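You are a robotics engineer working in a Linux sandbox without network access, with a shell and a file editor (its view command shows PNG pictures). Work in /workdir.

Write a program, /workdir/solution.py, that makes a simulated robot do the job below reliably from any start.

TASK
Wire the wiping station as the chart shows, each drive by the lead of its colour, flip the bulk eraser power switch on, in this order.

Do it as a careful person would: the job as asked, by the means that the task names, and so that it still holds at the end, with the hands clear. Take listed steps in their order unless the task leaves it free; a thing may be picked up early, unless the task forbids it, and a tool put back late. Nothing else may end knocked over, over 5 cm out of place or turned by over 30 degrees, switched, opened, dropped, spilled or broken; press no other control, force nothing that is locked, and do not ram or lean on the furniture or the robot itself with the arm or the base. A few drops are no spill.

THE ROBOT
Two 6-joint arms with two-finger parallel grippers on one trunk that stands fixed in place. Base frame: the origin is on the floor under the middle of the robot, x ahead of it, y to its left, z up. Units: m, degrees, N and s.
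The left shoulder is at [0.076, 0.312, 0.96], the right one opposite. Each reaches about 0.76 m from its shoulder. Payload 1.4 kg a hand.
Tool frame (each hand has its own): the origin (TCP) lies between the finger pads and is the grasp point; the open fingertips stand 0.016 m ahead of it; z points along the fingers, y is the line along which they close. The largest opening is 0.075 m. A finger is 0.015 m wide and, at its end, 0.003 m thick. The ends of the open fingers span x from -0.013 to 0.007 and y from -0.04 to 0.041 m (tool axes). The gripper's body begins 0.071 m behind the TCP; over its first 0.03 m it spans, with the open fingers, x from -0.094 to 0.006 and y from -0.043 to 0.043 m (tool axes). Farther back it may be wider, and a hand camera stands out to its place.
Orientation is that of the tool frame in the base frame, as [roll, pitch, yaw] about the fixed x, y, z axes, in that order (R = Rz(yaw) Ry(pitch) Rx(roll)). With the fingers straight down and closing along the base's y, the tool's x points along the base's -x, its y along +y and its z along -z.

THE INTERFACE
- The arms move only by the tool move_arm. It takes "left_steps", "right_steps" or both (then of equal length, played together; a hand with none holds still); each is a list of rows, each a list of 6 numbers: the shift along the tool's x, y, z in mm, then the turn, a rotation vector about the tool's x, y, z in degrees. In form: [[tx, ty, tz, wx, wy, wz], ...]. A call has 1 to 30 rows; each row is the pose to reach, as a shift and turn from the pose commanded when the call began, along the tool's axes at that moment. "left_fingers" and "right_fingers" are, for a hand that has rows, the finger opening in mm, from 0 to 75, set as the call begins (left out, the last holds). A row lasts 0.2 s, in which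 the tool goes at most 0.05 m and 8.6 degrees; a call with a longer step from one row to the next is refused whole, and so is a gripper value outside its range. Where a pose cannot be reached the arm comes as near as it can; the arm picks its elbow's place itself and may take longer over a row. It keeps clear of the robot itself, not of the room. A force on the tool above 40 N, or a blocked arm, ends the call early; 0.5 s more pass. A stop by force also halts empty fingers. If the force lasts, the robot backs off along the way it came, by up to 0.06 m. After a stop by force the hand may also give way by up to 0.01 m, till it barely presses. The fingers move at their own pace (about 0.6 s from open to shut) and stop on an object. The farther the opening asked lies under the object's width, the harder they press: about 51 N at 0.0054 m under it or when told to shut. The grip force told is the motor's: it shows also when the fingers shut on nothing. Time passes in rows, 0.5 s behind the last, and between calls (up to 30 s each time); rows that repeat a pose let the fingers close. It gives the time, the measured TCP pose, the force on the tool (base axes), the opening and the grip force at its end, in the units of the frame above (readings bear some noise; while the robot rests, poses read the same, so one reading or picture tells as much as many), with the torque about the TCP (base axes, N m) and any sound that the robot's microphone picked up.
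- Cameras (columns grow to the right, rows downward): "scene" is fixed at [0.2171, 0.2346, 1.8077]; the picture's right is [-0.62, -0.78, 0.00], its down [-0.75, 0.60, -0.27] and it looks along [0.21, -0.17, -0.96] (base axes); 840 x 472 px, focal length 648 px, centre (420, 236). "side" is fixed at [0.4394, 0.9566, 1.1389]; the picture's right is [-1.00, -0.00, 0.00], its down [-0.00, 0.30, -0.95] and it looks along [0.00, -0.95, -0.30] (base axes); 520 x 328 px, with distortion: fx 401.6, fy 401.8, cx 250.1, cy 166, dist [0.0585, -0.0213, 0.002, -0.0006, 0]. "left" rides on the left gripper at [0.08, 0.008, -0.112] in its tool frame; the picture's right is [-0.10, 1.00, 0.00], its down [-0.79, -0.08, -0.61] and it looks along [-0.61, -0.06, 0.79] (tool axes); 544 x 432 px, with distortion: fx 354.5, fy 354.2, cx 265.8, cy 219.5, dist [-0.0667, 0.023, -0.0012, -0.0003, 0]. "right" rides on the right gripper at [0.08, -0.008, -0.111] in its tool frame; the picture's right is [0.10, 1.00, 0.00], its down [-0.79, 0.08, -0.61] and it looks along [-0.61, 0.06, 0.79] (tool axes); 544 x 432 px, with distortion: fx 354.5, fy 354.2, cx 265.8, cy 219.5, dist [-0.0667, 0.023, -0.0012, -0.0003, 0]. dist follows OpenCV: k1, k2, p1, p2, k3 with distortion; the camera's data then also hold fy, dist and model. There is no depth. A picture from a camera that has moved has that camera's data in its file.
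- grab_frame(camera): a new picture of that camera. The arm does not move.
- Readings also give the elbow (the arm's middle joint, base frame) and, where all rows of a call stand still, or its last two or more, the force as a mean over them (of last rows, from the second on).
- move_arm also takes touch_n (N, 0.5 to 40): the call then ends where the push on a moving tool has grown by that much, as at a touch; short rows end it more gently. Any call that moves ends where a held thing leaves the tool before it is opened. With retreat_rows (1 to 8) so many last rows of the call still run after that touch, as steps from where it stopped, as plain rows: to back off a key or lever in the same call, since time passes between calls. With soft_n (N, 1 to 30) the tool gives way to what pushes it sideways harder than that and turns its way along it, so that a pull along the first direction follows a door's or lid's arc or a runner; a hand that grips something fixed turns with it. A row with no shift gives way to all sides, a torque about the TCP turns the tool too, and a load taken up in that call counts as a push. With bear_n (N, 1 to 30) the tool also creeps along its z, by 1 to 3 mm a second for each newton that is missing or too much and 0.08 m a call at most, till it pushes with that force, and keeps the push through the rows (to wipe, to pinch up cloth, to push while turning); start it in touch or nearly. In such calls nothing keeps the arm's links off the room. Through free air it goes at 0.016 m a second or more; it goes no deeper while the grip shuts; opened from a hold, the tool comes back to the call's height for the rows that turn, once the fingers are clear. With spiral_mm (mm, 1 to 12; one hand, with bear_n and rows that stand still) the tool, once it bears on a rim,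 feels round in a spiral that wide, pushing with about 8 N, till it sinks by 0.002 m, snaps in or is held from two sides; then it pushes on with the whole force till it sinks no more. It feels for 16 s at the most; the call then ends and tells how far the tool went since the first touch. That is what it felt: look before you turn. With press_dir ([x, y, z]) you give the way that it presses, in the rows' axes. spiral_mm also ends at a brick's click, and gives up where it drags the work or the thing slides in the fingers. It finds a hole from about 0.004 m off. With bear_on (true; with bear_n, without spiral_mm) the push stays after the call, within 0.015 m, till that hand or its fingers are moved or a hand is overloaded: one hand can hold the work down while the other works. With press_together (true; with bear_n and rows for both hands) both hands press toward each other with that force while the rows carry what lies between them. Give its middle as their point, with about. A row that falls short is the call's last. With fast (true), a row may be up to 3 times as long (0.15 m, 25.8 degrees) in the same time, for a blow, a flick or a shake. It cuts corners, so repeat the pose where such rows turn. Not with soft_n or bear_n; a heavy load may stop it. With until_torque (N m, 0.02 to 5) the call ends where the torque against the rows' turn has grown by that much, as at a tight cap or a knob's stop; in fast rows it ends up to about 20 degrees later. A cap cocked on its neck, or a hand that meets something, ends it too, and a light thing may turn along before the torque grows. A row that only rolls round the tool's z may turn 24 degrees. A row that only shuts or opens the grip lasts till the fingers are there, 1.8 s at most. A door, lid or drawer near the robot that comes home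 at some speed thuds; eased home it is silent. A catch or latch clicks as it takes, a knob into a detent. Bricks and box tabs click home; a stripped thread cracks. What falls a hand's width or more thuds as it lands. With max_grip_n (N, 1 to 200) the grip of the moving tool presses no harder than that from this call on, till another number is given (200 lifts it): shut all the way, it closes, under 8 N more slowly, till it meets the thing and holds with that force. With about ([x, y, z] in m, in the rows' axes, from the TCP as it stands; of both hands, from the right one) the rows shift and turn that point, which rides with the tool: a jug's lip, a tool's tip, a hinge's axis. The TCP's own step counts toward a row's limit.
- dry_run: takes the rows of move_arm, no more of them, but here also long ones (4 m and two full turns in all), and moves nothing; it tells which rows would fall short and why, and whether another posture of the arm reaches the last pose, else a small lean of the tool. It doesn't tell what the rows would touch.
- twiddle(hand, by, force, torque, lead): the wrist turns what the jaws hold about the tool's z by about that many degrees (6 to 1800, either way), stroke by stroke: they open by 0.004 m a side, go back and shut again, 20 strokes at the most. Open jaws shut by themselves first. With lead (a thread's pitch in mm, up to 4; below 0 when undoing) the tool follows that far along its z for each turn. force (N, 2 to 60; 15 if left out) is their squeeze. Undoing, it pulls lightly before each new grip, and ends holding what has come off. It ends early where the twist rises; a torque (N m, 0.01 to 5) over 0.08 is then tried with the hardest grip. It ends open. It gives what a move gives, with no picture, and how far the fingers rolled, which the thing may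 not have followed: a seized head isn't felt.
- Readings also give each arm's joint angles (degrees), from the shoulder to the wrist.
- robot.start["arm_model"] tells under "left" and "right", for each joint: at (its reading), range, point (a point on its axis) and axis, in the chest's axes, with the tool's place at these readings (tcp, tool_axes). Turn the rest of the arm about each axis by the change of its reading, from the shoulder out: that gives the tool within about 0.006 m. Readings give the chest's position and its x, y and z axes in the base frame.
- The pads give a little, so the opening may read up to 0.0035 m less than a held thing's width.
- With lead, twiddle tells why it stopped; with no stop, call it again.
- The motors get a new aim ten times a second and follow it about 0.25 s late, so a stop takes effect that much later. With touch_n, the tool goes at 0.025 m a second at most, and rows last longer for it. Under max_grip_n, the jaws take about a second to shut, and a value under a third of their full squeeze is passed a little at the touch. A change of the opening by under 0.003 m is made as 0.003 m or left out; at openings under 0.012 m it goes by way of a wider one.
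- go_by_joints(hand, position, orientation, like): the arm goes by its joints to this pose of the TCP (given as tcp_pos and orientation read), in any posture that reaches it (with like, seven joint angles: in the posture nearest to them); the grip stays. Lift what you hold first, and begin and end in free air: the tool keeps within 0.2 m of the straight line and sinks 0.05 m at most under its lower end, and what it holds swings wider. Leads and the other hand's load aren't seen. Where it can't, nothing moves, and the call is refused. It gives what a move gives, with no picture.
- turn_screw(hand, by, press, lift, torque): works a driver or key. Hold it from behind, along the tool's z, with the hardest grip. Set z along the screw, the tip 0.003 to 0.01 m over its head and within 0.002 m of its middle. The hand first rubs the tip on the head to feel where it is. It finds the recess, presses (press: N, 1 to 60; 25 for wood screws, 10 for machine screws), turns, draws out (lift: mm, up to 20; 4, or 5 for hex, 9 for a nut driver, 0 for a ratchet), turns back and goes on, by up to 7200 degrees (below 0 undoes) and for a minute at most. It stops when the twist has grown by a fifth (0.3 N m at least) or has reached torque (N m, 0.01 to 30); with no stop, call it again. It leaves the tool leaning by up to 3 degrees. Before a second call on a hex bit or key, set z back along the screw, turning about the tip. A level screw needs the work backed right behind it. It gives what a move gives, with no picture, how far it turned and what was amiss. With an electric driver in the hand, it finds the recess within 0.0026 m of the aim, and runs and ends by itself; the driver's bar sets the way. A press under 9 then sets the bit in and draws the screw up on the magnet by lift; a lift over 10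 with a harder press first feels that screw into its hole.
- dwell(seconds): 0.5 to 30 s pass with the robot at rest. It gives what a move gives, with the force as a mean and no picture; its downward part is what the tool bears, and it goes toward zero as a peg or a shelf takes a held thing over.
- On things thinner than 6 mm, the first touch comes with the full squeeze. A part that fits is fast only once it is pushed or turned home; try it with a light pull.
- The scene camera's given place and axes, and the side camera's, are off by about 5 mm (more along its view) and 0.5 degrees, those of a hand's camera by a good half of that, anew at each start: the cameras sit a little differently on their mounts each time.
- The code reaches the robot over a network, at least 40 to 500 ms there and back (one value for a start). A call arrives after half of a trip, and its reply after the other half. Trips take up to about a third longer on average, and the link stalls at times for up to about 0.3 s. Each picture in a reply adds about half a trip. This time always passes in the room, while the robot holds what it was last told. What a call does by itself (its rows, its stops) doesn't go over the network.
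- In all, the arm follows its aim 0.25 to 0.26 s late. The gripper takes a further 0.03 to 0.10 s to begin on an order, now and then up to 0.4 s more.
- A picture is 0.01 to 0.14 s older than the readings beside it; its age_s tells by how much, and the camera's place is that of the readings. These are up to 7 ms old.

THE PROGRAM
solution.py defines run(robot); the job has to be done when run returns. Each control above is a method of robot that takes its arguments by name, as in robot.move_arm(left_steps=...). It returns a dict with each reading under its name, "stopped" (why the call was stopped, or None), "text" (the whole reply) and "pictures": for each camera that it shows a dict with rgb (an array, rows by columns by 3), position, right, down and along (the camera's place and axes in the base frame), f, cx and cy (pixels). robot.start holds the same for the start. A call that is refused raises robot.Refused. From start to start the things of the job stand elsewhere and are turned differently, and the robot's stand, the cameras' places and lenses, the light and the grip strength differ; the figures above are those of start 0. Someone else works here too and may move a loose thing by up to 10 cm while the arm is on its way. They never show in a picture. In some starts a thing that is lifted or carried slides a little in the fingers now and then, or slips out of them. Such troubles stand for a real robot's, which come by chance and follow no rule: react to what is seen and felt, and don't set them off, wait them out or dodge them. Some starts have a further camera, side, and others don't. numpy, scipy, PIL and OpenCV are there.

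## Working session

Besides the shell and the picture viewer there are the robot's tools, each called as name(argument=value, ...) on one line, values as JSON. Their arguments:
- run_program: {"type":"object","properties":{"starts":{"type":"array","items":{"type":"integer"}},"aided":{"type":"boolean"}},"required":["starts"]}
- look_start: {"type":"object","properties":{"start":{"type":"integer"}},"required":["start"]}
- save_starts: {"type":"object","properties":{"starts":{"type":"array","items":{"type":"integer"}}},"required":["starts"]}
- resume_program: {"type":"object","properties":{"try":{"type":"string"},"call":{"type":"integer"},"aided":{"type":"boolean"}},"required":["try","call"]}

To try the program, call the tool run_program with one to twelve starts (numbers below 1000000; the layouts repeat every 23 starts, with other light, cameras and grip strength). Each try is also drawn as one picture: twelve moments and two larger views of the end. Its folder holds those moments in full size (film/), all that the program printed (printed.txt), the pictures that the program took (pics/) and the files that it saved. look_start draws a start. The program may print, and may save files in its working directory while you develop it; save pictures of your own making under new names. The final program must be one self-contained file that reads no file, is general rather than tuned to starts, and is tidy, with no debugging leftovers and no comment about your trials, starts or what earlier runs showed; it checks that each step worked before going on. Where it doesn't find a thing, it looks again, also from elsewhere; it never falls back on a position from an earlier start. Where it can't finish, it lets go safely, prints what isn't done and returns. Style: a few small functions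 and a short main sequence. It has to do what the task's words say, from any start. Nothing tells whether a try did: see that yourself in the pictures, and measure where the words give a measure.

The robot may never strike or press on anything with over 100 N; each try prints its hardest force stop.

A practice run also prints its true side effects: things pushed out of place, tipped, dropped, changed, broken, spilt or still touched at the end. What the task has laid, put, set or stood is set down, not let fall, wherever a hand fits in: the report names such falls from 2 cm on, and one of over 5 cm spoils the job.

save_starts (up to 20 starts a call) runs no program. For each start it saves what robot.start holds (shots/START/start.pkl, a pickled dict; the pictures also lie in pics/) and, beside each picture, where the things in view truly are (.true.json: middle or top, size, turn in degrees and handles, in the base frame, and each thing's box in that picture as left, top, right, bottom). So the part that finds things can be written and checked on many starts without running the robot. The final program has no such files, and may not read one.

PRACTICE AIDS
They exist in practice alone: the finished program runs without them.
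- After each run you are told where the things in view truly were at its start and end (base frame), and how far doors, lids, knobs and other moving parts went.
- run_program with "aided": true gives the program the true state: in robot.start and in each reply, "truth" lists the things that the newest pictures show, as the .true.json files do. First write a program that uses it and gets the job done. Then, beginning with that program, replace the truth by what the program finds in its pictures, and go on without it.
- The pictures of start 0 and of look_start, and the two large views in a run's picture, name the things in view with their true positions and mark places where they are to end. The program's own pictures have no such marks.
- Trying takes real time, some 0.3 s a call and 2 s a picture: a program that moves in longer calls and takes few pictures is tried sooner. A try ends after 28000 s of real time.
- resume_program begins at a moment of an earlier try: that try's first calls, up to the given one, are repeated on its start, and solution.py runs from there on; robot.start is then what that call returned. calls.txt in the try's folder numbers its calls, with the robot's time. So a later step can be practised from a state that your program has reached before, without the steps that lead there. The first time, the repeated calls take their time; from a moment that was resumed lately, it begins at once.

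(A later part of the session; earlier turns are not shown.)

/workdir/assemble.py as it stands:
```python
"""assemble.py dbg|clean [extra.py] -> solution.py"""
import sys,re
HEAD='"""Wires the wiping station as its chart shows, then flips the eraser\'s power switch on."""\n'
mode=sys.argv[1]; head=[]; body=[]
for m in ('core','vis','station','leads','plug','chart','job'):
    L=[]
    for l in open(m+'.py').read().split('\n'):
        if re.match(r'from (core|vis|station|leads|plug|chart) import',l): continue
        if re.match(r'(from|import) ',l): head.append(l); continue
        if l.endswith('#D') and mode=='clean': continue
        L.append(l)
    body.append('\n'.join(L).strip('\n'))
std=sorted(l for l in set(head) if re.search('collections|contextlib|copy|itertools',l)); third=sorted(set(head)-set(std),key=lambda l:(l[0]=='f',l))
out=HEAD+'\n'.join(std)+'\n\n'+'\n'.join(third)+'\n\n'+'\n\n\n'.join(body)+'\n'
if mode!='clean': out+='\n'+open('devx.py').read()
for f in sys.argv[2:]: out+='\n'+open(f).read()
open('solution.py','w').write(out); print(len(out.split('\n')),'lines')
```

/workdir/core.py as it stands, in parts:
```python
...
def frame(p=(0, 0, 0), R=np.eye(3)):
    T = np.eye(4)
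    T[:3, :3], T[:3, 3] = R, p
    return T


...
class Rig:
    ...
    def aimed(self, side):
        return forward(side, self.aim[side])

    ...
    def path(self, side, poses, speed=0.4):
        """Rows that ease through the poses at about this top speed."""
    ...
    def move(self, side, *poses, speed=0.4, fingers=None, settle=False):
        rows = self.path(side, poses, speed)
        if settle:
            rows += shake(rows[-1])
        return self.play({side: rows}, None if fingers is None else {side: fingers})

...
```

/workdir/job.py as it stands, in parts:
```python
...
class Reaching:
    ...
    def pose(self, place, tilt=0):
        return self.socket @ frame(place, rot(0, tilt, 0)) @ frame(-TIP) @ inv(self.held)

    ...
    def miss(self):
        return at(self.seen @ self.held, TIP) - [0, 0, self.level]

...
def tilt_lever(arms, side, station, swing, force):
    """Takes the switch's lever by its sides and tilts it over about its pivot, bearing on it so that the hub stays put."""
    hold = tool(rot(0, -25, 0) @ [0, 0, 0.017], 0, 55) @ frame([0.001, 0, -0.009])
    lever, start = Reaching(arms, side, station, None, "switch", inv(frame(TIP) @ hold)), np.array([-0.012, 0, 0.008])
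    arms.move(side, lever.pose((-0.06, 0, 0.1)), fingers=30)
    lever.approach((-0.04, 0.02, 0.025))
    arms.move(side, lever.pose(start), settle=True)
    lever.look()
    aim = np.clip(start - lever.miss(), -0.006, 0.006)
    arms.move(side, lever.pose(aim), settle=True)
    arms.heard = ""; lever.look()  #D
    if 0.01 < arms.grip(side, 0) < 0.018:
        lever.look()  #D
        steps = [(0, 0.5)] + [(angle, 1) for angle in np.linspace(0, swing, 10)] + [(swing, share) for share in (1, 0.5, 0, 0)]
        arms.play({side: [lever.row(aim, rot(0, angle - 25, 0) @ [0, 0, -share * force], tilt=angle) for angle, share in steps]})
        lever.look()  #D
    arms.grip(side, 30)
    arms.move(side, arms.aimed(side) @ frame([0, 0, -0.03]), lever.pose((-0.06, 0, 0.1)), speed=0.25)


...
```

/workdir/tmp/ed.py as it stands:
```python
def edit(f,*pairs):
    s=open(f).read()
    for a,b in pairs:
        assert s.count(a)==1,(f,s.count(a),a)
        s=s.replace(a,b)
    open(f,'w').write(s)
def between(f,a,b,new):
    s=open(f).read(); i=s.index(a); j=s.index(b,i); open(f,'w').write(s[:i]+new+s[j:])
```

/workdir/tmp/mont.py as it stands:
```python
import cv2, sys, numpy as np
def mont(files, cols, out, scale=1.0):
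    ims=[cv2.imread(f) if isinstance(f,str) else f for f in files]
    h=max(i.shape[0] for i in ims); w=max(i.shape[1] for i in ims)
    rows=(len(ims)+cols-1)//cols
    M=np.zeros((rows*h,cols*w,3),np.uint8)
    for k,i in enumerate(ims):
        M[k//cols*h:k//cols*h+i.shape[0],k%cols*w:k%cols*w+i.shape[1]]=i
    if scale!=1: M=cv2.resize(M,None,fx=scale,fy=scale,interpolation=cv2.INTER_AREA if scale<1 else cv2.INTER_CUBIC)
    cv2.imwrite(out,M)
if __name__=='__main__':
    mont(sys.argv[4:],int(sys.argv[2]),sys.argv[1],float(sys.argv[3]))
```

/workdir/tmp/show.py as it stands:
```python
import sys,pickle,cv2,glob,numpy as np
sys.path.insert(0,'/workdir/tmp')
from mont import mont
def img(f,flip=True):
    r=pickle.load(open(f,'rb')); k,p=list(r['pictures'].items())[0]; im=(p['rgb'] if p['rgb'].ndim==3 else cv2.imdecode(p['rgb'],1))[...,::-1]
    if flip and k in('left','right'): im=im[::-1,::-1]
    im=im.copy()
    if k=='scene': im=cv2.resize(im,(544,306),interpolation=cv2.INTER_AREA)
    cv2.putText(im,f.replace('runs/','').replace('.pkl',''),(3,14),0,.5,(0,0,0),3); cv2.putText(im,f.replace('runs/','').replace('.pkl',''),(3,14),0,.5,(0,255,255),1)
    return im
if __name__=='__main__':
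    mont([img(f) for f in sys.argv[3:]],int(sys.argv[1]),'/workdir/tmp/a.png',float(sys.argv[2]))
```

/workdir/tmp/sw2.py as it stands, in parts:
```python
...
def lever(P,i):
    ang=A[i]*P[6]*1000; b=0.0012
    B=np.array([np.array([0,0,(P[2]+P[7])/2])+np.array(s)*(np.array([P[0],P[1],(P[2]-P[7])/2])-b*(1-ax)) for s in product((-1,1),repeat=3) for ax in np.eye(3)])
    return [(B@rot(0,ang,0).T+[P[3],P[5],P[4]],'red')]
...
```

run_program(starts=[16,22,36,18,23,32,40,41,42,43,44,45], aided=true)

```text
start 16: the program ran to its end; ended at 56 s after 43 calls; force stops 0; side effects: none; picture: runs/027_start16/film.png
truly, at the start (base frame, m): red drive lead middle [0.657, 0.371, 0.743]; red drive plug middle [0.627, 0.27, 0.745], turned 177.0 degrees; red drive plug middle [0.677, 0.268, 0.745], turned 177.0 degrees; yellow drive lead middle [0.376, 0.383, 0.743]; yellow drive plug middle [0.39, 0.279, 0.745], turned -159.0 degrees; yellow drive plug middle [0.437, 0.297, 0.745], turned -159.0 degrees; green drive lead middle [0.552, 0.363, 0.743]; green drive plug middle [0.504, 0.27, 0.745], turned 166.0 degrees; green drive plug middle [0.552, 0.258, 0.745], turned 166.0 degrees; blue drive lead middle [0.565, -0.283, 0.743]; blue drive plug middle [0.587, -0.179, 0.745], turned -25.0 degrees; blue drive plug middle [0.632, -0.201, 0.745], turned -25.0 degrees; white drive lead middle [0.428, -0.295, 0.743]; white drive plug middle [0.384, -0.199, 0.745], turned 11.0 degrees; white drive plug middle [0.433, -0.19, 0.745], turned 11.0 degrees; orange drive lead middle [0.53, -0.302, 0.744]
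truly, at the end (base frame, m): red drive lead middle [0.657, 0.371, 0.743]; red drive plug middle [0.627, 0.27, 0.745], turned 177.0 degrees; red drive plug middle [0.677, 0.268, 0.745], turned 177.0 degrees; yellow drive lead middle [0.376, 0.383, 0.743]; yellow drive plug middle [0.39, 0.279, 0.745], turned -159.0 degrees; yellow drive plug middle [0.437, 0.297, 0.745], turned -159.0 degrees; green drive lead middle [0.552, 0.363, 0.743]; green drive plug middle [0.504, 0.27, 0.745], turned 166.0 degrees; green drive plug middle [0.552, 0.258, 0.745], turned 166.0 degrees; blue drive lead middle [0.565, -0.283, 0.743]; blue drive plug middle [0.587, -0.179, 0.745], turned -25.0 degrees; blue drive plug middle [0.632, -0.201, 0.745], turned -25.0 degrees; white drive lead middle [0.428, -0.295, 0.743]; white drive plug middle [0.384, -0.199, 0.745], turned 11.0 degrees; white drive plug middle [0.433, -0.19, 0.745], turned 11.0 degrees; orange drive lead middle [0.53, -0.302, 0.744]

start 22: the program ran to its end; ended at 58 s after 43 calls; force stops 0; side effects: none; picture: runs/027_start22/film.png
truly, at the start (base frame, m): red drive lead middle [0.699, 0.335, 0.744]; red drive plug middle [0.648, 0.248, 0.745], turned 155.0 degrees; red drive plug middle [0.694, 0.227, 0.745], turned 155.0 degrees; yellow drive lead middle [0.382, 0.357, 0.743]; yellow drive plug middle [0.348, 0.257, 0.745], turned 175.0 degrees; yellow drive plug middle [0.398, 0.252, 0.745], turned 175.0 degrees; green drive lead middle [0.548, 0.359, 0.743]; green drive plug middle [0.502, 0.264, 0.745], turned 168.0 degrees; green drive plug middle [0.551, 0.253, 0.745], turned 168.0 degrees; blue drive lead middle [0.673, -0.23, 0.743]; blue drive plug middle [0.629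, -0.134, 0.745], turned 11.0 degrees; blue drive plug middle [0.678, -0.125, 0.745], turned 11.0 degrees; white drive lead middle [0.415, -0.263, 0.743]; white drive plug middle [0.385, -0.162, 0.745], turned 2.0 degrees; white drive plug middle [0.435, -0.16, 0.745], turned 2.0 degrees; orange drive lead middle [0.573, -0.21, 0.743]
truly, at the end (base frame, m): red drive lead middle [0.699, 0.335, 0.744]; red drive plug middle [0.648, 0.248, 0.745], turned 155.0 degrees; red drive plug middle [0.694, 0.227, 0.745], turned 155.0 degrees; yellow drive lead middle [0.382, 0.357, 0.743]; yellow drive plug middle [0.348, 0.257, 0.745], turned 175.0 degrees; yellow drive plug middle [0.398, 0.252, 0.745], turned 175.0 degrees; green drive lead middle [0.548, 0.359, 0.743]; green drive plug middle [0.502, 0.264, 0.745], turned 168.0 degrees; green drive plug middle [0.551, 0.253, 0.745], turned 168.0 degrees; blue drive lead middle [0.673, -0.23, 0.743]; blue drive plug middle [0.629, -0.134, 0.745], turned 11.0 degrees; blue drive plug middle [0.678, -0.125, 0.745], turned 11.0 degrees; white drive lead middle [0.415, -0.263, 0.743]; white drive plug middle [0.385, -0.162, 0.745], turned 2.0 degrees; white drive plug middle [0.435, -0.16, 0.745], turned 2.0 degrees; orange drive lead middle [0.573, -0.21, 0.743]

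start 36: the program ran to its end; ended at 59 s after 43 calls; force stops 0; side effects: none; picture: runs/027_start36/film.png
truly, at the start (base frame, m): red drive lead middle [0.577, 0.35, 0.743]; red drive plug middle [0.565, 0.245, 0.745], turned -173.0 degrees; red drive plug middle [0.614, 0.251, 0.745], turned -173.0 degrees; yellow drive lead middle [0.403, 0.363, 0.743]; yellow drive plug middle [0.36, 0.267, 0.745], turned 170.0 degrees; yellow drive plug middle [0.409, 0.258, 0.745], turned 170.0 degrees; green drive lead middle [0.49, 0.392, 0.743]; green drive plug middle [0.47, 0.289, 0.745], turned -177.0 degrees; green drive plug middle [0.52, 0.291, 0.745], turned -177.0 degrees; blue drive lead middle [0.48, -0.346, 0.744]; blue drive plug middle [0.448, -0.245, 0.745], turned 5.0 degrees; blue drive plug middle [0.497, -0.242, 0.746], turned 3.0 degrees; white drive lead middle [0.356, -0.211, 0.743]; white drive plug middle [0.372, -0.107, 0.745], turned -23.0 degrees; white drive plug middle [0.418, -0.127, 0.745], turned -23.0 degrees; orange drive lead middle [0.499, -0.248, 0.743]
truly, at the end (base frame, m): red drive lead middle [0.577, 0.35, 0.743]; red drive plug middle [0.565, 0.245, 0.745], turned -173.0 degrees; red drive plug middle [0.614, 0.251, 0.745], turned -173.0 degrees; yellow drive lead middle [0.403, 0.363, 0.743]; yellow drive plug middle [0.36, 0.267, 0.745], turned 170.0 degrees; yellow drive plug middle [0.409, 0.258, 0.745], turned 170.0 degrees; green drive lead middle [0.49, 0.392, 0.743]; green drive plug middle [0.47, 0.289, 0.745], turned -177.0 degrees; green drive plug middle [0.52, 0.291, 0.745], turned -177.0 degrees; blue drive lead middle [0.48, -0.346, 0.744]; blue drive plug middle [0.448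, -0.245, 0.745], turned 5.0 degrees; blue drive plug middle [0.497, -0.242, 0.746], turned 3.0 degrees; white drive lead middle [0.356, -0.211, 0.743]; white drive plug middle [0.372, -0.107, 0.745], turned -23.0 degrees; white drive plug middle [0.418, -0.127, 0.745], turned -23.0 degrees; orange drive lead middle [0.499, -0.248, 0.743]

start 18: the program ran to its end; ended at 69 s after 43 calls; force stops 0; side effects: none; picture: runs/027_start18/film.png
truly, at the start (base frame, m): red drive lead middle [0.618, 0.358, 0.743]; red drive plug middle [0.614, 0.252, 0.745], turned -169.0 degrees; red drive plug middle [0.663, 0.262, 0.745], turned -169.0 degrees; yellow drive lead middle [0.356, 0.332, 0.743]; yellow drive plug middle [0.391, 0.232, 0.745], turned -147.0 degrees; yellow drive plug middle [0.433, 0.26, 0.745], turned -147.0 degrees; green drive lead middle [0.489, 0.34, 0.743]; green drive plug middle [0.493, 0.235, 0.745], turned -164.0 degrees; green drive plug middle [0.542, 0.248, 0.745], turned -164.0 degrees; blue drive lead middle [0.601, -0.272, 0.744]; blue drive plug middle [0.604, -0.17, 0.745], turned -18.0 degrees; blue drive plug middle [0.65, -0.176, 0.745], turned -17.0 degrees; white drive lead middle [0.401, -0.29, 0.743]; white drive plug middle [0.356, -0.194, 0.745], turned 11.0 degrees; white drive plug middle [0.405, -0.184, 0.745], turned 11.0 degrees; orange drive lead middle [0.532, -0.254, 0.743]
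truly, at the end (base frame, m): red drive lead middle [0.618, 0.358, 0.743]; red drive plug middle [0.614, 0.252, 0.745], turned -169.0 degrees; red drive plug middle [0.663, 0.262, 0.745], turned -169.0 degrees; yellow drive lead middle [0.356, 0.332, 0.743]; yellow drive plug middle [0.391, 0.232, 0.745], turned -147.0 degrees; yellow drive plug middle [0.433, 0.26, 0.745], turned -147.0 degrees; green drive lead middle [0.489, 0.34, 0.743]; green drive plug middle [0.493, 0.235, 0.745], turned -164.0 degrees; green drive plug middle [0.542, 0.248, 0.745], turned -164.0 degrees; blue drive lead middle [0.601, -0.272, 0.744]; blue drive plug middle [0.604, -0.17, 0.745], turned -18.0 degrees; blue drive plug middle [0.65, -0.176, 0.745], turned -17.0 degrees; white drive lead middle [0.401, -0.29, 0.743]; white drive plug middle [0.356, -0.194, 0.745], turned 11.0 degrees; white drive plug middle [0.405, -0.184, 0.745], turned 11.0 degrees; orange drive lead middle [0.532, -0.254, 0.743]

start 23: the program ran to its end; ended at 54 s after 43 calls; force stops 0; side effects: none; picture: runs/027_start23/film.png
truly, at the start (base frame, m): red drive lead middle [0.563, 0.369, 0.743]; red drive plug middle [0.567, 0.264, 0.745], turned -164.0 degrees; red drive plug middle [0.615, 0.277, 0.745], turned -164.0 degrees; yellow drive lead middle [0.392, 0.394, 0.743]; yellow drive plug middle [0.383, 0.289, 0.745], turned -172.0 degrees; yellow drive plug middle [0.432, 0.297, 0.745], turned -172.0 degrees; green drive lead middle [0.453, 0.286, 0.743]; green drive plug middle [0.382, 0.205, 0.745], turned -178.0 degrees; green drive plug middle [0.432, 0.206, 0.745], turned -178.0 degrees; blue drive lead middle [0.476, -0.345, 0.743]; blue drive plug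 middle [0.451, -0.242, 0.745], turned 0.0 degrees; blue drive plug middle [0.501, -0.242, 0.745], turned 0.0 degrees; white drive lead middle [0.407, -0.271, 0.743]; white drive plug middle [0.374, -0.171, 0.745], turned 4.0 degrees; white drive plug middle [0.424, -0.167, 0.745], turned 4.0 degrees; orange drive lead middle [0.477, -0.259, 0.747]
truly, at the end (base frame, m): red drive lead middle [0.563, 0.369, 0.743]; red drive plug middle [0.567, 0.264, 0.745], turned -164.0 degrees; red drive plug middle [0.615, 0.277, 0.745], turned -164.0 degrees; yellow drive lead middle [0.392, 0.394, 0.743]; yellow drive plug middle [0.383, 0.289, 0.745], turned -172.0 degrees; yellow drive plug middle [0.432, 0.297, 0.745], turned -172.0 degrees; green drive lead middle [0.453, 0.286, 0.743]; green drive plug middle [0.382, 0.205, 0.745], turned -178.0 degrees; green drive plug middle [0.432, 0.206, 0.745], turned -178.0 degrees; blue drive lead middle [0.476, -0.345, 0.743]; blue drive plug middle [0.451, -0.242, 0.745], turned 0.0 degrees; blue drive plug middle [0.501, -0.242, 0.745], turned 0.0 degrees; white drive lead middle [0.407, -0.271, 0.743]; white drive plug middle [0.374, -0.171, 0.745], turned 4.0 degrees; white drive plug middle [0.424, -0.167, 0.745], turned 4.0 degrees; orange drive lead middle [0.477, -0.259, 0.747]

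start 32: the program ran to its end; ended at 70 s after 43 calls; force stops 0; side effects: none; picture: runs/027_start32/film.png
truly, at the start (base frame, m): red drive lead middle [0.594, 0.37, 0.743]; red drive plug middle [0.573, 0.267, 0.745], turned -178.0 degrees; red drive plug middle [0.623, 0.269, 0.745], turned -178.0 degrees; yellow drive lead middle [0.38, 0.331, 0.743]; yellow drive plug middle [0.381, 0.225, 0.745], turned -166.0 degrees; yellow drive plug middle [0.43, 0.237, 0.745], turned -166.0 degrees; green drive lead middle [0.51, 0.383, 0.743]; green drive plug middle [0.476, 0.283, 0.745], turned 174.0 degrees; green drive plug middle [0.525, 0.278, 0.745], turned 174.0 degrees; blue drive lead middle [0.599, -0.249, 0.743]; blue drive plug middle [0.612, -0.145, 0.745], turned -21.0 degrees; blue drive plug middle [0.659, -0.162, 0.745], turned -21.0 degrees; white drive lead middle [0.371, -0.237, 0.743]; white drive plug middle [0.348, -0.134, 0.745], turned -1.0 degrees; white drive plug middle [0.398, -0.135, 0.745], turned -1.0 degrees; orange drive lead middle [0.485, -0.278, 0.743]
truly, at the end (base frame, m): red drive lead middle [0.594, 0.37, 0.743]; red drive plug middle [0.573, 0.267, 0.745], turned -178.0 degrees; red drive plug middle [0.623, 0.269, 0.745], turned -178.0 degrees; yellow drive lead middle [0.38, 0.331, 0.743]; yellow drive plug middle [0.381, 0.225, 0.745], turned -166.0 degrees; yellow drive plug middle [0.43, 0.237, 0.745], turned -166.0 degrees; green drive lead middle [0.51, 0.383, 0.743]; green drive plug middle [0.476, 0.283, 0.745], turned 174.0 degrees; green drive plug middle [0.525, 0.278, 0.745], turned 174.0 degrees; blue drive lead middle [0.599, -0.249, 0.743]; blue drive plug middle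 [0.612, -0.145, 0.745], turned -21.0 degrees; blue drive plug middle [0.659, -0.162, 0.745], turned -21.0 degrees; white drive lead middle [0.371, -0.237, 0.743]; white drive plug middle [0.348, -0.134, 0.745], turned -1.0 degrees; white drive plug middle [0.398, -0.135, 0.745], turned -1.0 degrees; orange drive lead middle [0.485, -0.278, 0.743]

start 40: the program ran to its end; ended at 58 s after 43 calls; force stops 0; side effects: none; picture: runs/027_start40/film.png
truly, at the start (base frame, m): red drive lead middle [0.576, 0.413, 0.743]; red drive plug middle [0.549, 0.31, 0.745], turned 179.0 degrees; red drive plug middle [0.599, 0.31, 0.745], turned 179.0 degrees; yellow drive lead middle [0.331, 0.368, 0.742]; yellow drive plug middle [0.355, 0.265, 0.745], turned -153.0 degrees; yellow drive plug middle [0.399, 0.288, 0.745], turned -153.0 degrees; green drive lead middle [0.446, 0.333, 0.743]; green drive plug middle [0.453, 0.228, 0.745], turned -162.0 degrees; green drive plug middle [0.501, 0.243, 0.745], turned -162.0 degrees; blue drive lead middle [0.628, -0.307, 0.743]; blue drive plug middle [0.566, -0.221, 0.745], turned 22.0 degrees; blue drive plug middle [0.612, -0.202, 0.745], turned 22.0 degrees; white drive lead middle [0.377, -0.243, 0.743]; white drive plug middle [0.388, -0.138, 0.745], turned -20.0 degrees; white drive plug middle [0.435, -0.155, 0.745], turned -20.0 degrees; orange drive lead middle [0.532, -0.245, 0.743]
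truly, at the end (base frame, m): red drive lead middle [0.576, 0.413, 0.743]; red drive plug middle [0.549, 0.31, 0.745], turned 179.0 degrees; red drive plug middle [0.599, 0.31, 0.745], turned 179.0 degrees; yellow drive lead middle [0.331, 0.368, 0.742]; yellow drive plug middle [0.355, 0.265, 0.745], turned -153.0 degrees; yellow drive plug middle [0.399, 0.288, 0.745], turned -153.0 degrees; green drive lead middle [0.446, 0.333, 0.743]; green drive plug middle [0.453, 0.228, 0.745], turned -162.0 degrees; green drive plug middle [0.501, 0.243, 0.745], turned -162.0 degrees; blue drive lead middle [0.628, -0.307, 0.743]; blue drive plug middle [0.566, -0.221, 0.745], turned 22.0 degrees; blue drive plug middle [0.612, -0.202, 0.745], turned 22.0 degrees; white drive lead middle [0.377, -0.243, 0.743]; white drive plug middle [0.388, -0.138, 0.745], turned -20.0 degrees; white drive plug middle [0.435, -0.155, 0.745], turned -20.0 degrees; orange drive lead middle [0.532, -0.245, 0.743]

start 41: the program ran to its end; ended at 71 s after 43 calls; force stops 0; side effects: none; picture: runs/027_start41/film.png
truly, at the start (base frame, m): red drive lead middle [0.618, 0.358, 0.743]; red drive plug middle [0.614, 0.252, 0.745], turned -169.0 degrees; red drive plug middle [0.663, 0.262, 0.745], turned -169.0 degrees; yellow drive lead middle [0.356, 0.332, 0.743]; yellow drive plug middle [0.391, 0.232, 0.745], turned -147.0 degrees; yellow drive plug middle [0.433, 0.26, 0.745], turned -147.0 degrees; green drive lead middle [0.489, 0.34, 0.743]; green drive plug middle [0.493, 0.235, 0.745], turned -164.0 degrees; green drive plug middle [0.542, 0.248, 0.745], turned -164.0 degrees; blue drive lead middle [0.601, -0.272, 0.744]; blue drive plug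 middle [0.604, -0.17, 0.745], turned -18.0 degrees; blue drive plug middle [0.65, -0.176, 0.745], turned -17.0 degrees; white drive lead middle [0.401, -0.29, 0.743]; white drive plug middle [0.356, -0.194, 0.745], turned 11.0 degrees; white drive plug middle [0.405, -0.184, 0.745], turned 11.0 degrees; orange drive lead middle [0.532, -0.254, 0.743]
truly, at the end (base frame, m): red drive lead middle [0.618, 0.358, 0.743]; red drive plug middle [0.614, 0.252, 0.745], turned -169.0 degrees; red drive plug middle [0.663, 0.262, 0.745], turned -169.0 degrees; yellow drive lead middle [0.356, 0.332, 0.743]; yellow drive plug middle [0.391, 0.232, 0.745], turned -147.0 degrees; yellow drive plug middle [0.433, 0.26, 0.745], turned -147.0 degrees; green drive lead middle [0.489, 0.34, 0.743]; green drive plug middle [0.493, 0.235, 0.745], turned -164.0 degrees; green drive plug middle [0.542, 0.248, 0.745], turned -164.0 degrees; blue drive lead middle [0.601, -0.272, 0.744]; blue drive plug middle [0.604, -0.17, 0.745], turned -18.0 degrees; blue drive plug middle [0.65, -0.176, 0.745], turned -17.0 degrees; white drive lead middle [0.401, -0.29, 0.743]; white drive plug middle [0.356, -0.194, 0.745], turned 11.0 degrees; white drive plug middle [0.405, -0.184, 0.745], turned 11.0 degrees; orange drive lead middle [0.532, -0.254, 0.743]

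start 42: the program ran to its end; ended at 70 s after 43 calls; force stops 0; side effects: none; picture: runs/027_start42/film.png
truly, at the start (base frame, m): red drive lead middle [0.592, 0.365, 0.744]; red drive plug middle [0.581, 0.257, 0.745], turned -172.0 degrees; red drive plug middle [0.63, 0.268, 0.745], turned -173.0 degrees; yellow drive lead middle [0.439, 0.352, 0.743]; yellow drive plug middle [0.381, 0.264, 0.745], turned 161.0 degrees; yellow drive plug middle [0.429, 0.247, 0.745], turned 161.0 degrees; green drive lead middle [0.531, 0.387, 0.743]; green drive plug middle [0.484, 0.291, 0.745], turned 167.0 degrees; green drive plug middle [0.528, 0.284, 0.745], turned 163.0 degrees; blue drive lead middle [0.641, -0.302, 0.743]; blue drive plug middle [0.581, -0.215, 0.745], turned 21.0 degrees; blue drive plug middle [0.628, -0.197, 0.745], turned 21.0 degrees; white drive lead middle [0.335, -0.236, 0.742]; white drive plug middle [0.365, -0.135, 0.745], turned -30.0 degrees; white drive plug middle [0.408, -0.16, 0.745], turned -30.0 degrees; orange drive lead middle [0.542, -0.225, 0.743]
truly, at the end (base frame, m): red drive lead middle [0.592, 0.365, 0.744]; red drive plug middle [0.581, 0.257, 0.745], turned -172.0 degrees; red drive plug middle [0.63, 0.268, 0.745], turned -173.0 degrees; yellow drive lead middle [0.439, 0.352, 0.743]; yellow drive plug middle [0.381, 0.264, 0.745], turned 161.0 degrees; yellow drive plug middle [0.429, 0.247, 0.745], turned 161.0 degrees; green drive lead middle [0.531, 0.387, 0.743]; green drive plug middle [0.484, 0.291, 0.745], turned 167.0 degrees; green drive plug middle [0.528, 0.284, 0.745], turned 163.0 degrees; blue drive lead middle [0.641, -0.302, 0.743]; blue drive plug middle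 [0.581, -0.215, 0.745], turned 21.0 degrees; blue drive plug middle [0.628, -0.197, 0.745], turned 21.0 degrees; white drive lead middle [0.335, -0.236, 0.742]; white drive plug middle [0.365, -0.135, 0.745], turned -30.0 degrees; white drive plug middle [0.408, -0.16, 0.745], turned -30.0 degrees; orange drive lead middle [0.542, -0.225, 0.743]

start 43: the program ran to its end; ended at 63 s after 43 calls; force stops 0; side effects: none; picture: runs/027_start43/film.png
truly, at the start (base frame, m): red drive lead middle [0.609, 0.396, 0.743]; red drive plug middle [0.583, 0.293, 0.745], turned 177.0 degrees; red drive plug middle [0.633, 0.294, 0.745], turned -180.0 degrees; yellow drive lead middle [0.367, 0.344, 0.743]; yellow drive plug middle [0.378, 0.239, 0.745], turned -160.0 degrees; yellow drive plug middle [0.425, 0.256, 0.745], turned -160.0 degrees; green drive lead middle [0.542, 0.363, 0.743]; green drive plug middle [0.487, 0.274, 0.745], turned 161.0 degrees; green drive plug middle [0.534, 0.257, 0.745], turned 162.0 degrees; blue drive lead middle [0.626, -0.294, 0.743]; blue drive plug middle [0.588, -0.195, 0.745], turned 8.0 degrees; blue drive plug middle [0.638, -0.189, 0.745], turned 8.0 degrees; white drive lead middle [0.379, -0.246, 0.743]; white drive plug middle [0.373, -0.14, 0.745], turned -10.0 degrees; white drive plug middle [0.422, -0.149, 0.745], turned -10.0 degrees; orange drive lead middle [0.487, -0.238, 0.743]
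truly, at the end (base frame, m): red drive lead middle [0.609, 0.396, 0.743]; red drive plug middle [0.583, 0.293, 0.745], turned 177.0 degrees; red drive plug middle [0.633, 0.294, 0.745], turned -180.0 degrees; yellow drive lead middle [0.367, 0.344, 0.743]; yellow drive plug middle [0.378, 0.239, 0.745], turned -160.0 degrees; yellow drive plug middle [0.425, 0.256, 0.745], turned -160.0 degrees; green drive lead middle [0.542, 0.363, 0.743]; green drive plug middle [0.487, 0.274, 0.745], turned 161.0 degrees; green drive plug middle [0.534, 0.257, 0.745], turned 162.0 degrees; blue drive lead middle [0.626, -0.294, 0.743]; blue drive plug middle [0.588, -0.195, 0.745], turned 8.0 degrees; blue drive plug middle [0.638, -0.189, 0.745], turned 8.0 degrees; white drive lead middle [0.379, -0.246, 0.743]; white drive plug middle [0.373, -0.14, 0.745], turned -10.0 degrees; white drive plug middle [0.422, -0.149, 0.745], turned -10.0 degrees; orange drive lead middle [0.487, -0.238, 0.743]

start 44: the program ran to its end; ended at 64 s after 43 calls; force stops 0; side effects: none; picture: runs/027_start44/film.png
truly, at the start (base frame, m): red drive lead middle [0.522, 0.425, 0.743]; red drive plug middle [0.503, 0.321, 0.745], turned -177.0 degrees; red drive plug middle [0.553, 0.324, 0.745], turned -177.0 degrees; yellow drive lead middle [0.441, 0.347, 0.743]; yellow drive plug middle [0.384, 0.258, 0.745], turned 161.0 degrees; yellow drive plug middle [0.432, 0.242, 0.745], turned 161.0 degrees; green drive lead middle [0.537, 0.356, 0.748]; green drive plug middle [0.506, 0.258, 0.745], turned 175.0 degrees; green drive plug middle [0.556, 0.253, 0.745], turned 175.0 degrees; blue drive lead middle [0.603, -0.262, 0.743]; blue drive plug middle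 [0.599, -0.157, 0.745], turned -12.0 degrees; blue drive plug middle [0.648, -0.167, 0.745], turned -12.0 degrees; white drive lead middle [0.394, -0.252, 0.743]; white drive plug middle [0.375, -0.148, 0.745], turned -4.0 degrees; white drive plug middle [0.425, -0.151, 0.745], turned -4.0 degrees; orange drive lead middle [0.504, -0.276, 0.743]
truly, at the end (base frame, m): red drive lead middle [0.522, 0.425, 0.743]; red drive plug middle [0.503, 0.321, 0.745], turned -177.0 degrees; red drive plug middle [0.553, 0.324, 0.745], turned -177.0 degrees; yellow drive lead middle [0.441, 0.347, 0.743]; yellow drive plug middle [0.384, 0.258, 0.745], turned 161.0 degrees; yellow drive plug middle [0.432, 0.242, 0.745], turned 161.0 degrees; green drive lead middle [0.537, 0.356, 0.748]; green drive plug middle [0.506, 0.258, 0.745], turned 175.0 degrees; green drive plug middle [0.556, 0.253, 0.745], turned 175.0 degrees; blue drive lead middle [0.603, -0.262, 0.743]; blue drive plug middle [0.599, -0.157, 0.745], turned -12.0 degrees; blue drive plug middle [0.648, -0.167, 0.745], turned -12.0 degrees; white drive lead middle [0.394, -0.252, 0.743]; white drive plug middle [0.375, -0.148, 0.745], turned -4.0 degrees; white drive plug middle [0.425, -0.151, 0.745], turned -4.0 degrees; orange drive lead middle [0.504, -0.276, 0.743]

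start 45: the program ran to its end; ended at 54 s after 43 calls; force stops 0; side effects: none; picture: runs/027_start45/film.png
truly, at the start (base frame, m): red drive lead middle [0.699, 0.335, 0.744]; red drive plug middle [0.648, 0.248, 0.745], turned 155.0 degrees; red drive plug middle [0.694, 0.227, 0.745], turned 155.0 degrees; yellow drive lead middle [0.382, 0.357, 0.743]; yellow drive plug middle [0.348, 0.257, 0.745], turned 175.0 degrees; yellow drive plug middle [0.398, 0.252, 0.745], turned 175.0 degrees; green drive lead middle [0.548, 0.359, 0.743]; green drive plug middle [0.502, 0.264, 0.745], turned 168.0 degrees; green drive plug middle [0.551, 0.253, 0.745], turned 168.0 degrees; blue drive lead middle [0.673, -0.23, 0.743]; blue drive plug middle [0.629, -0.134, 0.745], turned 11.0 degrees; blue drive plug middle [0.678, -0.125, 0.745], turned 11.0 degrees; white drive lead middle [0.415, -0.263, 0.743]; white drive plug middle [0.385, -0.162, 0.745], turned 2.0 degrees; white drive plug middle [0.435, -0.16, 0.745], turned 2.0 degrees; orange drive lead middle [0.573, -0.21, 0.743]
truly, at the end (base frame, m): red drive lead middle [0.699, 0.335, 0.744]; red drive plug middle [0.648, 0.248, 0.745], turned 155.0 degrees; red drive plug middle [0.694, 0.227, 0.745], turned 155.0 degrees; yellow drive lead middle [0.382, 0.357, 0.743]; yellow drive plug middle [0.348, 0.257, 0.745], turned 175.0 degrees; yellow drive plug middle [0.398, 0.252, 0.745], turned 175.0 degrees; green drive lead middle [0.548, 0.359, 0.743]; green drive plug middle [0.502, 0.264, 0.745], turned 168.0 degrees; green drive plug middle [0.551, 0.253, 0.745], turned 168.0 degrees; blue drive lead middle [0.673, -0.23, 0.743]; blue drive plug middle [0.629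, -0.134, 0.745], turned 11.0 degrees; blue drive plug middle [0.678, -0.125, 0.745], turned 11.0 degrees; white drive lead middle [0.415, -0.263, 0.743]; white drive plug middle [0.385, -0.162, 0.745], turned 2.0 degrees; white drive plug middle [0.435, -0.16, 0.745], turned 2.0 degrees; orange drive lead middle [0.573, -0.21, 0.743]
```

```bash
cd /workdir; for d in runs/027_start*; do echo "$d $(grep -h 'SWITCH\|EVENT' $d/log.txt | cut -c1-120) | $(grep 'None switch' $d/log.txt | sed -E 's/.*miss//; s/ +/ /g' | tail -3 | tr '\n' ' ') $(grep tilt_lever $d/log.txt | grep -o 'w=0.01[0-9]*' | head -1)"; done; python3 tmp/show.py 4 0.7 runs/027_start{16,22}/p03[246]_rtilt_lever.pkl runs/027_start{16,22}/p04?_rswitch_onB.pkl
```

```text
runs/027_start16 SWITCH 8 click 1.10 [579.4  66.8 842.8] [ 0.1  0.1 10.2] n6 [-0.6  0.4 -0.1] 0.00773851673807235 |  [-0.6 -1. 1. ] [-0.2 0.5 -0.3]   [-0.7 -0.3 1. ] [ 0. 0.5 -0.3]   [ 0.1 -0.5 1.5] [-0.6 39.9 -0.5]   w=0.0138
runs/027_start18 SWITCH 8 click 0.94 [560.2  53.3 843.4] [ 0.1  0.  -3.9] n6 [ 0.3  0.1 -0.2] 0.0079367420731417 |  [ 1.3 -0.1 2.6] [-0.4 -0.5 0.1]   [1.4 0.2 2.6] [-0.2 -0.4 0.2]   [ 3. -0.1 0.8] [-0.5 39. 0. ]   w=0.0135
runs/027_start22 SWITCH 8 click 1.07 [555.5  74.9 843.3] [0.  0.2 1.1] n6 [-0.1 -0.4 -0.2] 0.007721689623457754 |  [ 3.3 -0.6 3.7] [ 0.1 0. -0.3]   [ 3.5 -0.1 3.7] [ 0.2 0. -0.2]   [ 4.8 -0.5 1. ] [-0.3 39.1 -0.5]   w=0.0137
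runs/027_start23 SWITCH 8 click 1.07 [589.6  46.5 841.3] [-0.2  0.1 -0.4] n6 [0.6 0.1 0. ] 0.007651900951190935 |  [-0.2 -0.6 0.5] [ 0.3 -0. 0.9]   [-0.7 -0.1 0.6] [ 0.4 -0.2 0.4]   [-0.5 -0.4 1.3] [-0.1 38.6 -0. ]   w=0.0137
runs/027_start32 SWITCH 8 click 0.97 [589.2  58.9 843. ] [0.2 0.  5.5] n6 [-0.9 -0.   0.1] 0.007404267289051874 |  [ 4.5 -0.3 1.6] [-0.1 0.1 -0.1]   [4.7 0.1 1.6] [-0.1 0.2 0.1]   [ 3.2 -1. -0.8] [-0.2 40.5 -0.6]   w=0.0136
runs/027_start36 SWITCH 8 click 0.94 [576.8  57.3 842.2] [ 0.  -0.2 -3.2] n6 [-1.  -0.6  1.2] 0.0077057811557719935 |  [ 2.8 -2.9 1.4] [-0.1 -0.3 -0.3]   [ 3.2 -0.3 1.4] [ 0.4 -0.1 0.1]   [ 3.2 -0.6 -1.1] [-0.1 39. -0.5]   w=0.0136
runs/027_start40 SWITCH 8 click 1.15 [563.4  62.1 842.6] [0.1 0.  6.6] n6 [-0.7  0.3 -0. ] 0.007736404087527897 |  [-1.6 0.6 -1.4] [-0. 0.5 -0.1]   [-1.1 -0.1 -1.4] [-0.3 0.5 -0.2]   [-2.2 -0.5 0.6] [-0.8 39.8 -0.5]   w=0.0135
runs/027_start41 SWITCH 8 click 1.12 [560.9  51.2 844.3] [ 0.  -0.1 -4.2] n6 [-0.6  0.1  0.6] 0.007804685910944603 |  [-2.2 -1.9 -3.1] [-0.5 0.5 -0.1]   [-1.8 -0.1 -3. ] [-0.2 0.5 0.1]   [-3.2 -0.2 -1.1] [-0.5 40.3 0. ]   w=0.0136
runs/027_start42 SWITCH 8 click 1.13 [574.7  49.9 842.6] [0.1 0.1 2.9] n6 [-0.5 -0.2  0.3] 0.007938527252009615 |  [1.7 0.6 4.6] [ 0.2 0.3 -0.3]   [ 1.9 -0.5 4.6] [-0.2 0.2 -0.4]   [ 5. -0.3 1.9] [-0.5 38.6 -0.3]   w=0.0134
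runs/027_start43 SWITCH 8 click 1.07 [565.5  59.  843.5] [0.1 0.2 1.9] n6 [ 0.1 -0.5 -0.4] 0.0076211048903722465 |  [0.9 0.2 0. ] [0.1 0.4 0.2]   [ 0.9 -0.1 0. ] [-0. 0.4 0.1]   [ 0.9 -0.2 -0.6] [-0.4 39.4 -0.1]   w=0.0138
runs/027_start44 SWITCH 8 click 0.92 [588.8  27.7 843.4] [ 0.2  0.  -0.5] n6 [ 0.3 -0.3 -0.1] 0.007740522719026042 |  [ 0.4 -1.4 -0.8] [-0.2 0.6 -0.2]   [-0.2 -0.3 -0.6] [ 0.1 0.6 -0. ]   [-0.2 -0. -0.7] [-0.2 39.6 -0.3]   w=0.0139
runs/027_start45 SWITCH 8 click 0.97 [556.4  73.7 842.7] [0.  0.1 0.9] n6 [ 1.1 -0.1 -0.3] 0.00794370007684259 |  [-2.6 -2.2 -0.5] [-0.3 0. -0.4]   [-3.2 -0.2 -0.4] [ 0.1 0.1 -0.1]   [-3.1 -0.6 2.2] [-0.6 39.1 -0.2]   w=0.0138
```

View /workdir/tmp/a.png

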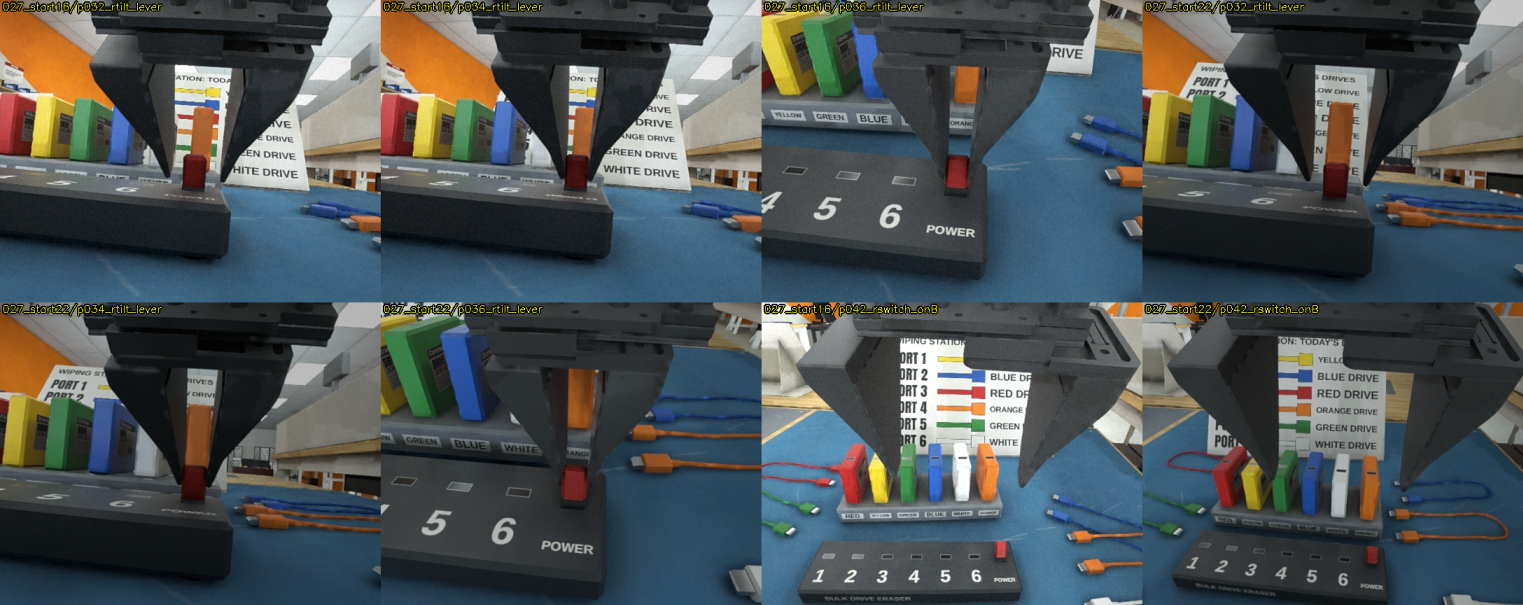

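```bash
cd /workdir && for d in runs/027_start*; do grep 'None switch' $d/log.txt | sed -E 's/.*miss//; s/ +/ /g; s/\].*/]/' | sed -n 2,3p | tr '\n' ' '; echo; done
```

```text
 [-14. 0.8 5.8]  [-0.6 -1. 1. ] 
 [-15.3 -0.3 2.5]  [ 1.3 -0.1 2.6] 
 [-13.4 -2. 3.5]  [ 3.3 -0.6 3.7] 
 [-10.1 2.1 5.2]  [-0.2 -0.6 0.5] 
 [-17.3 0.2 2.9]  [ 4.5 -0.3 1.6] 
 [-12.3 -0.6 5.3]  [ 2.8 -2.9 1.4] 
 [-10.8 -0.9 5.1]  [-1.6 0.6 -1.4] 
 [-12.8 -1.4 8.2]  [-2.2 -1.9 -3.1] 
 [-14.4 -3.4 3.6]  [1.7 0.6 4.6] 
 [-13.9 -1.2 7.4]  [0.9 0.2 0. ] 
 [-13. 1.6 5. ]  [ 0.4 -1.4 -0.8] 
 [-10.2 -0.2 3.8]  [-2.6 -2.2 -0.5] 
```

```bash
cd /workdir && python3 - <<'E'
import sys; sys.path.insert(0,'tmp')
from ed import *
edit('job.py',
("aim = np.clip(start - lever.miss(), -0.006, 0.006)","aim = np.clip(0.6 * (start - lever.miss()), -0.005, 0.005)"),
("""    arms.move(side, arms.aimed(side) @ frame([0, 0, -0.03]), lever.pose((-0.06, 0, 0.1)), speed=0.25)
""","""    arms.move(side, lever.pose(aim + start), lever.pose((-0.04, 0, 0.025)), lever.pose((-0.06, 0, 0.1)), speed=0.25)
"""))
E
sed -i "s/^CAP=.*/CAP=1400; FORCE={}/" devx.py; python3 assemble.py dbg && python3 tmp/fake.py 4 0.005 1 | grep -v '^  ' | tail -8 | cut -c1-150; cp job.py old/job_028.py; rm -rf runs/01[0-5]_*
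```

```text
1351 lines
SEAT 18 snap
CHECK done 497 768.6
SWITCH 8  0 -0.0022335271297711785
SWITCH 14  0 -0.0022335271297711785
SWITCH 20  0 -0.0022335271297711785
SWITCH 8  0 -0.0022335271297711785
Not done: all leads are wired, but the switch is still off.
t 854.499999999996 calls 377 pics 189
```

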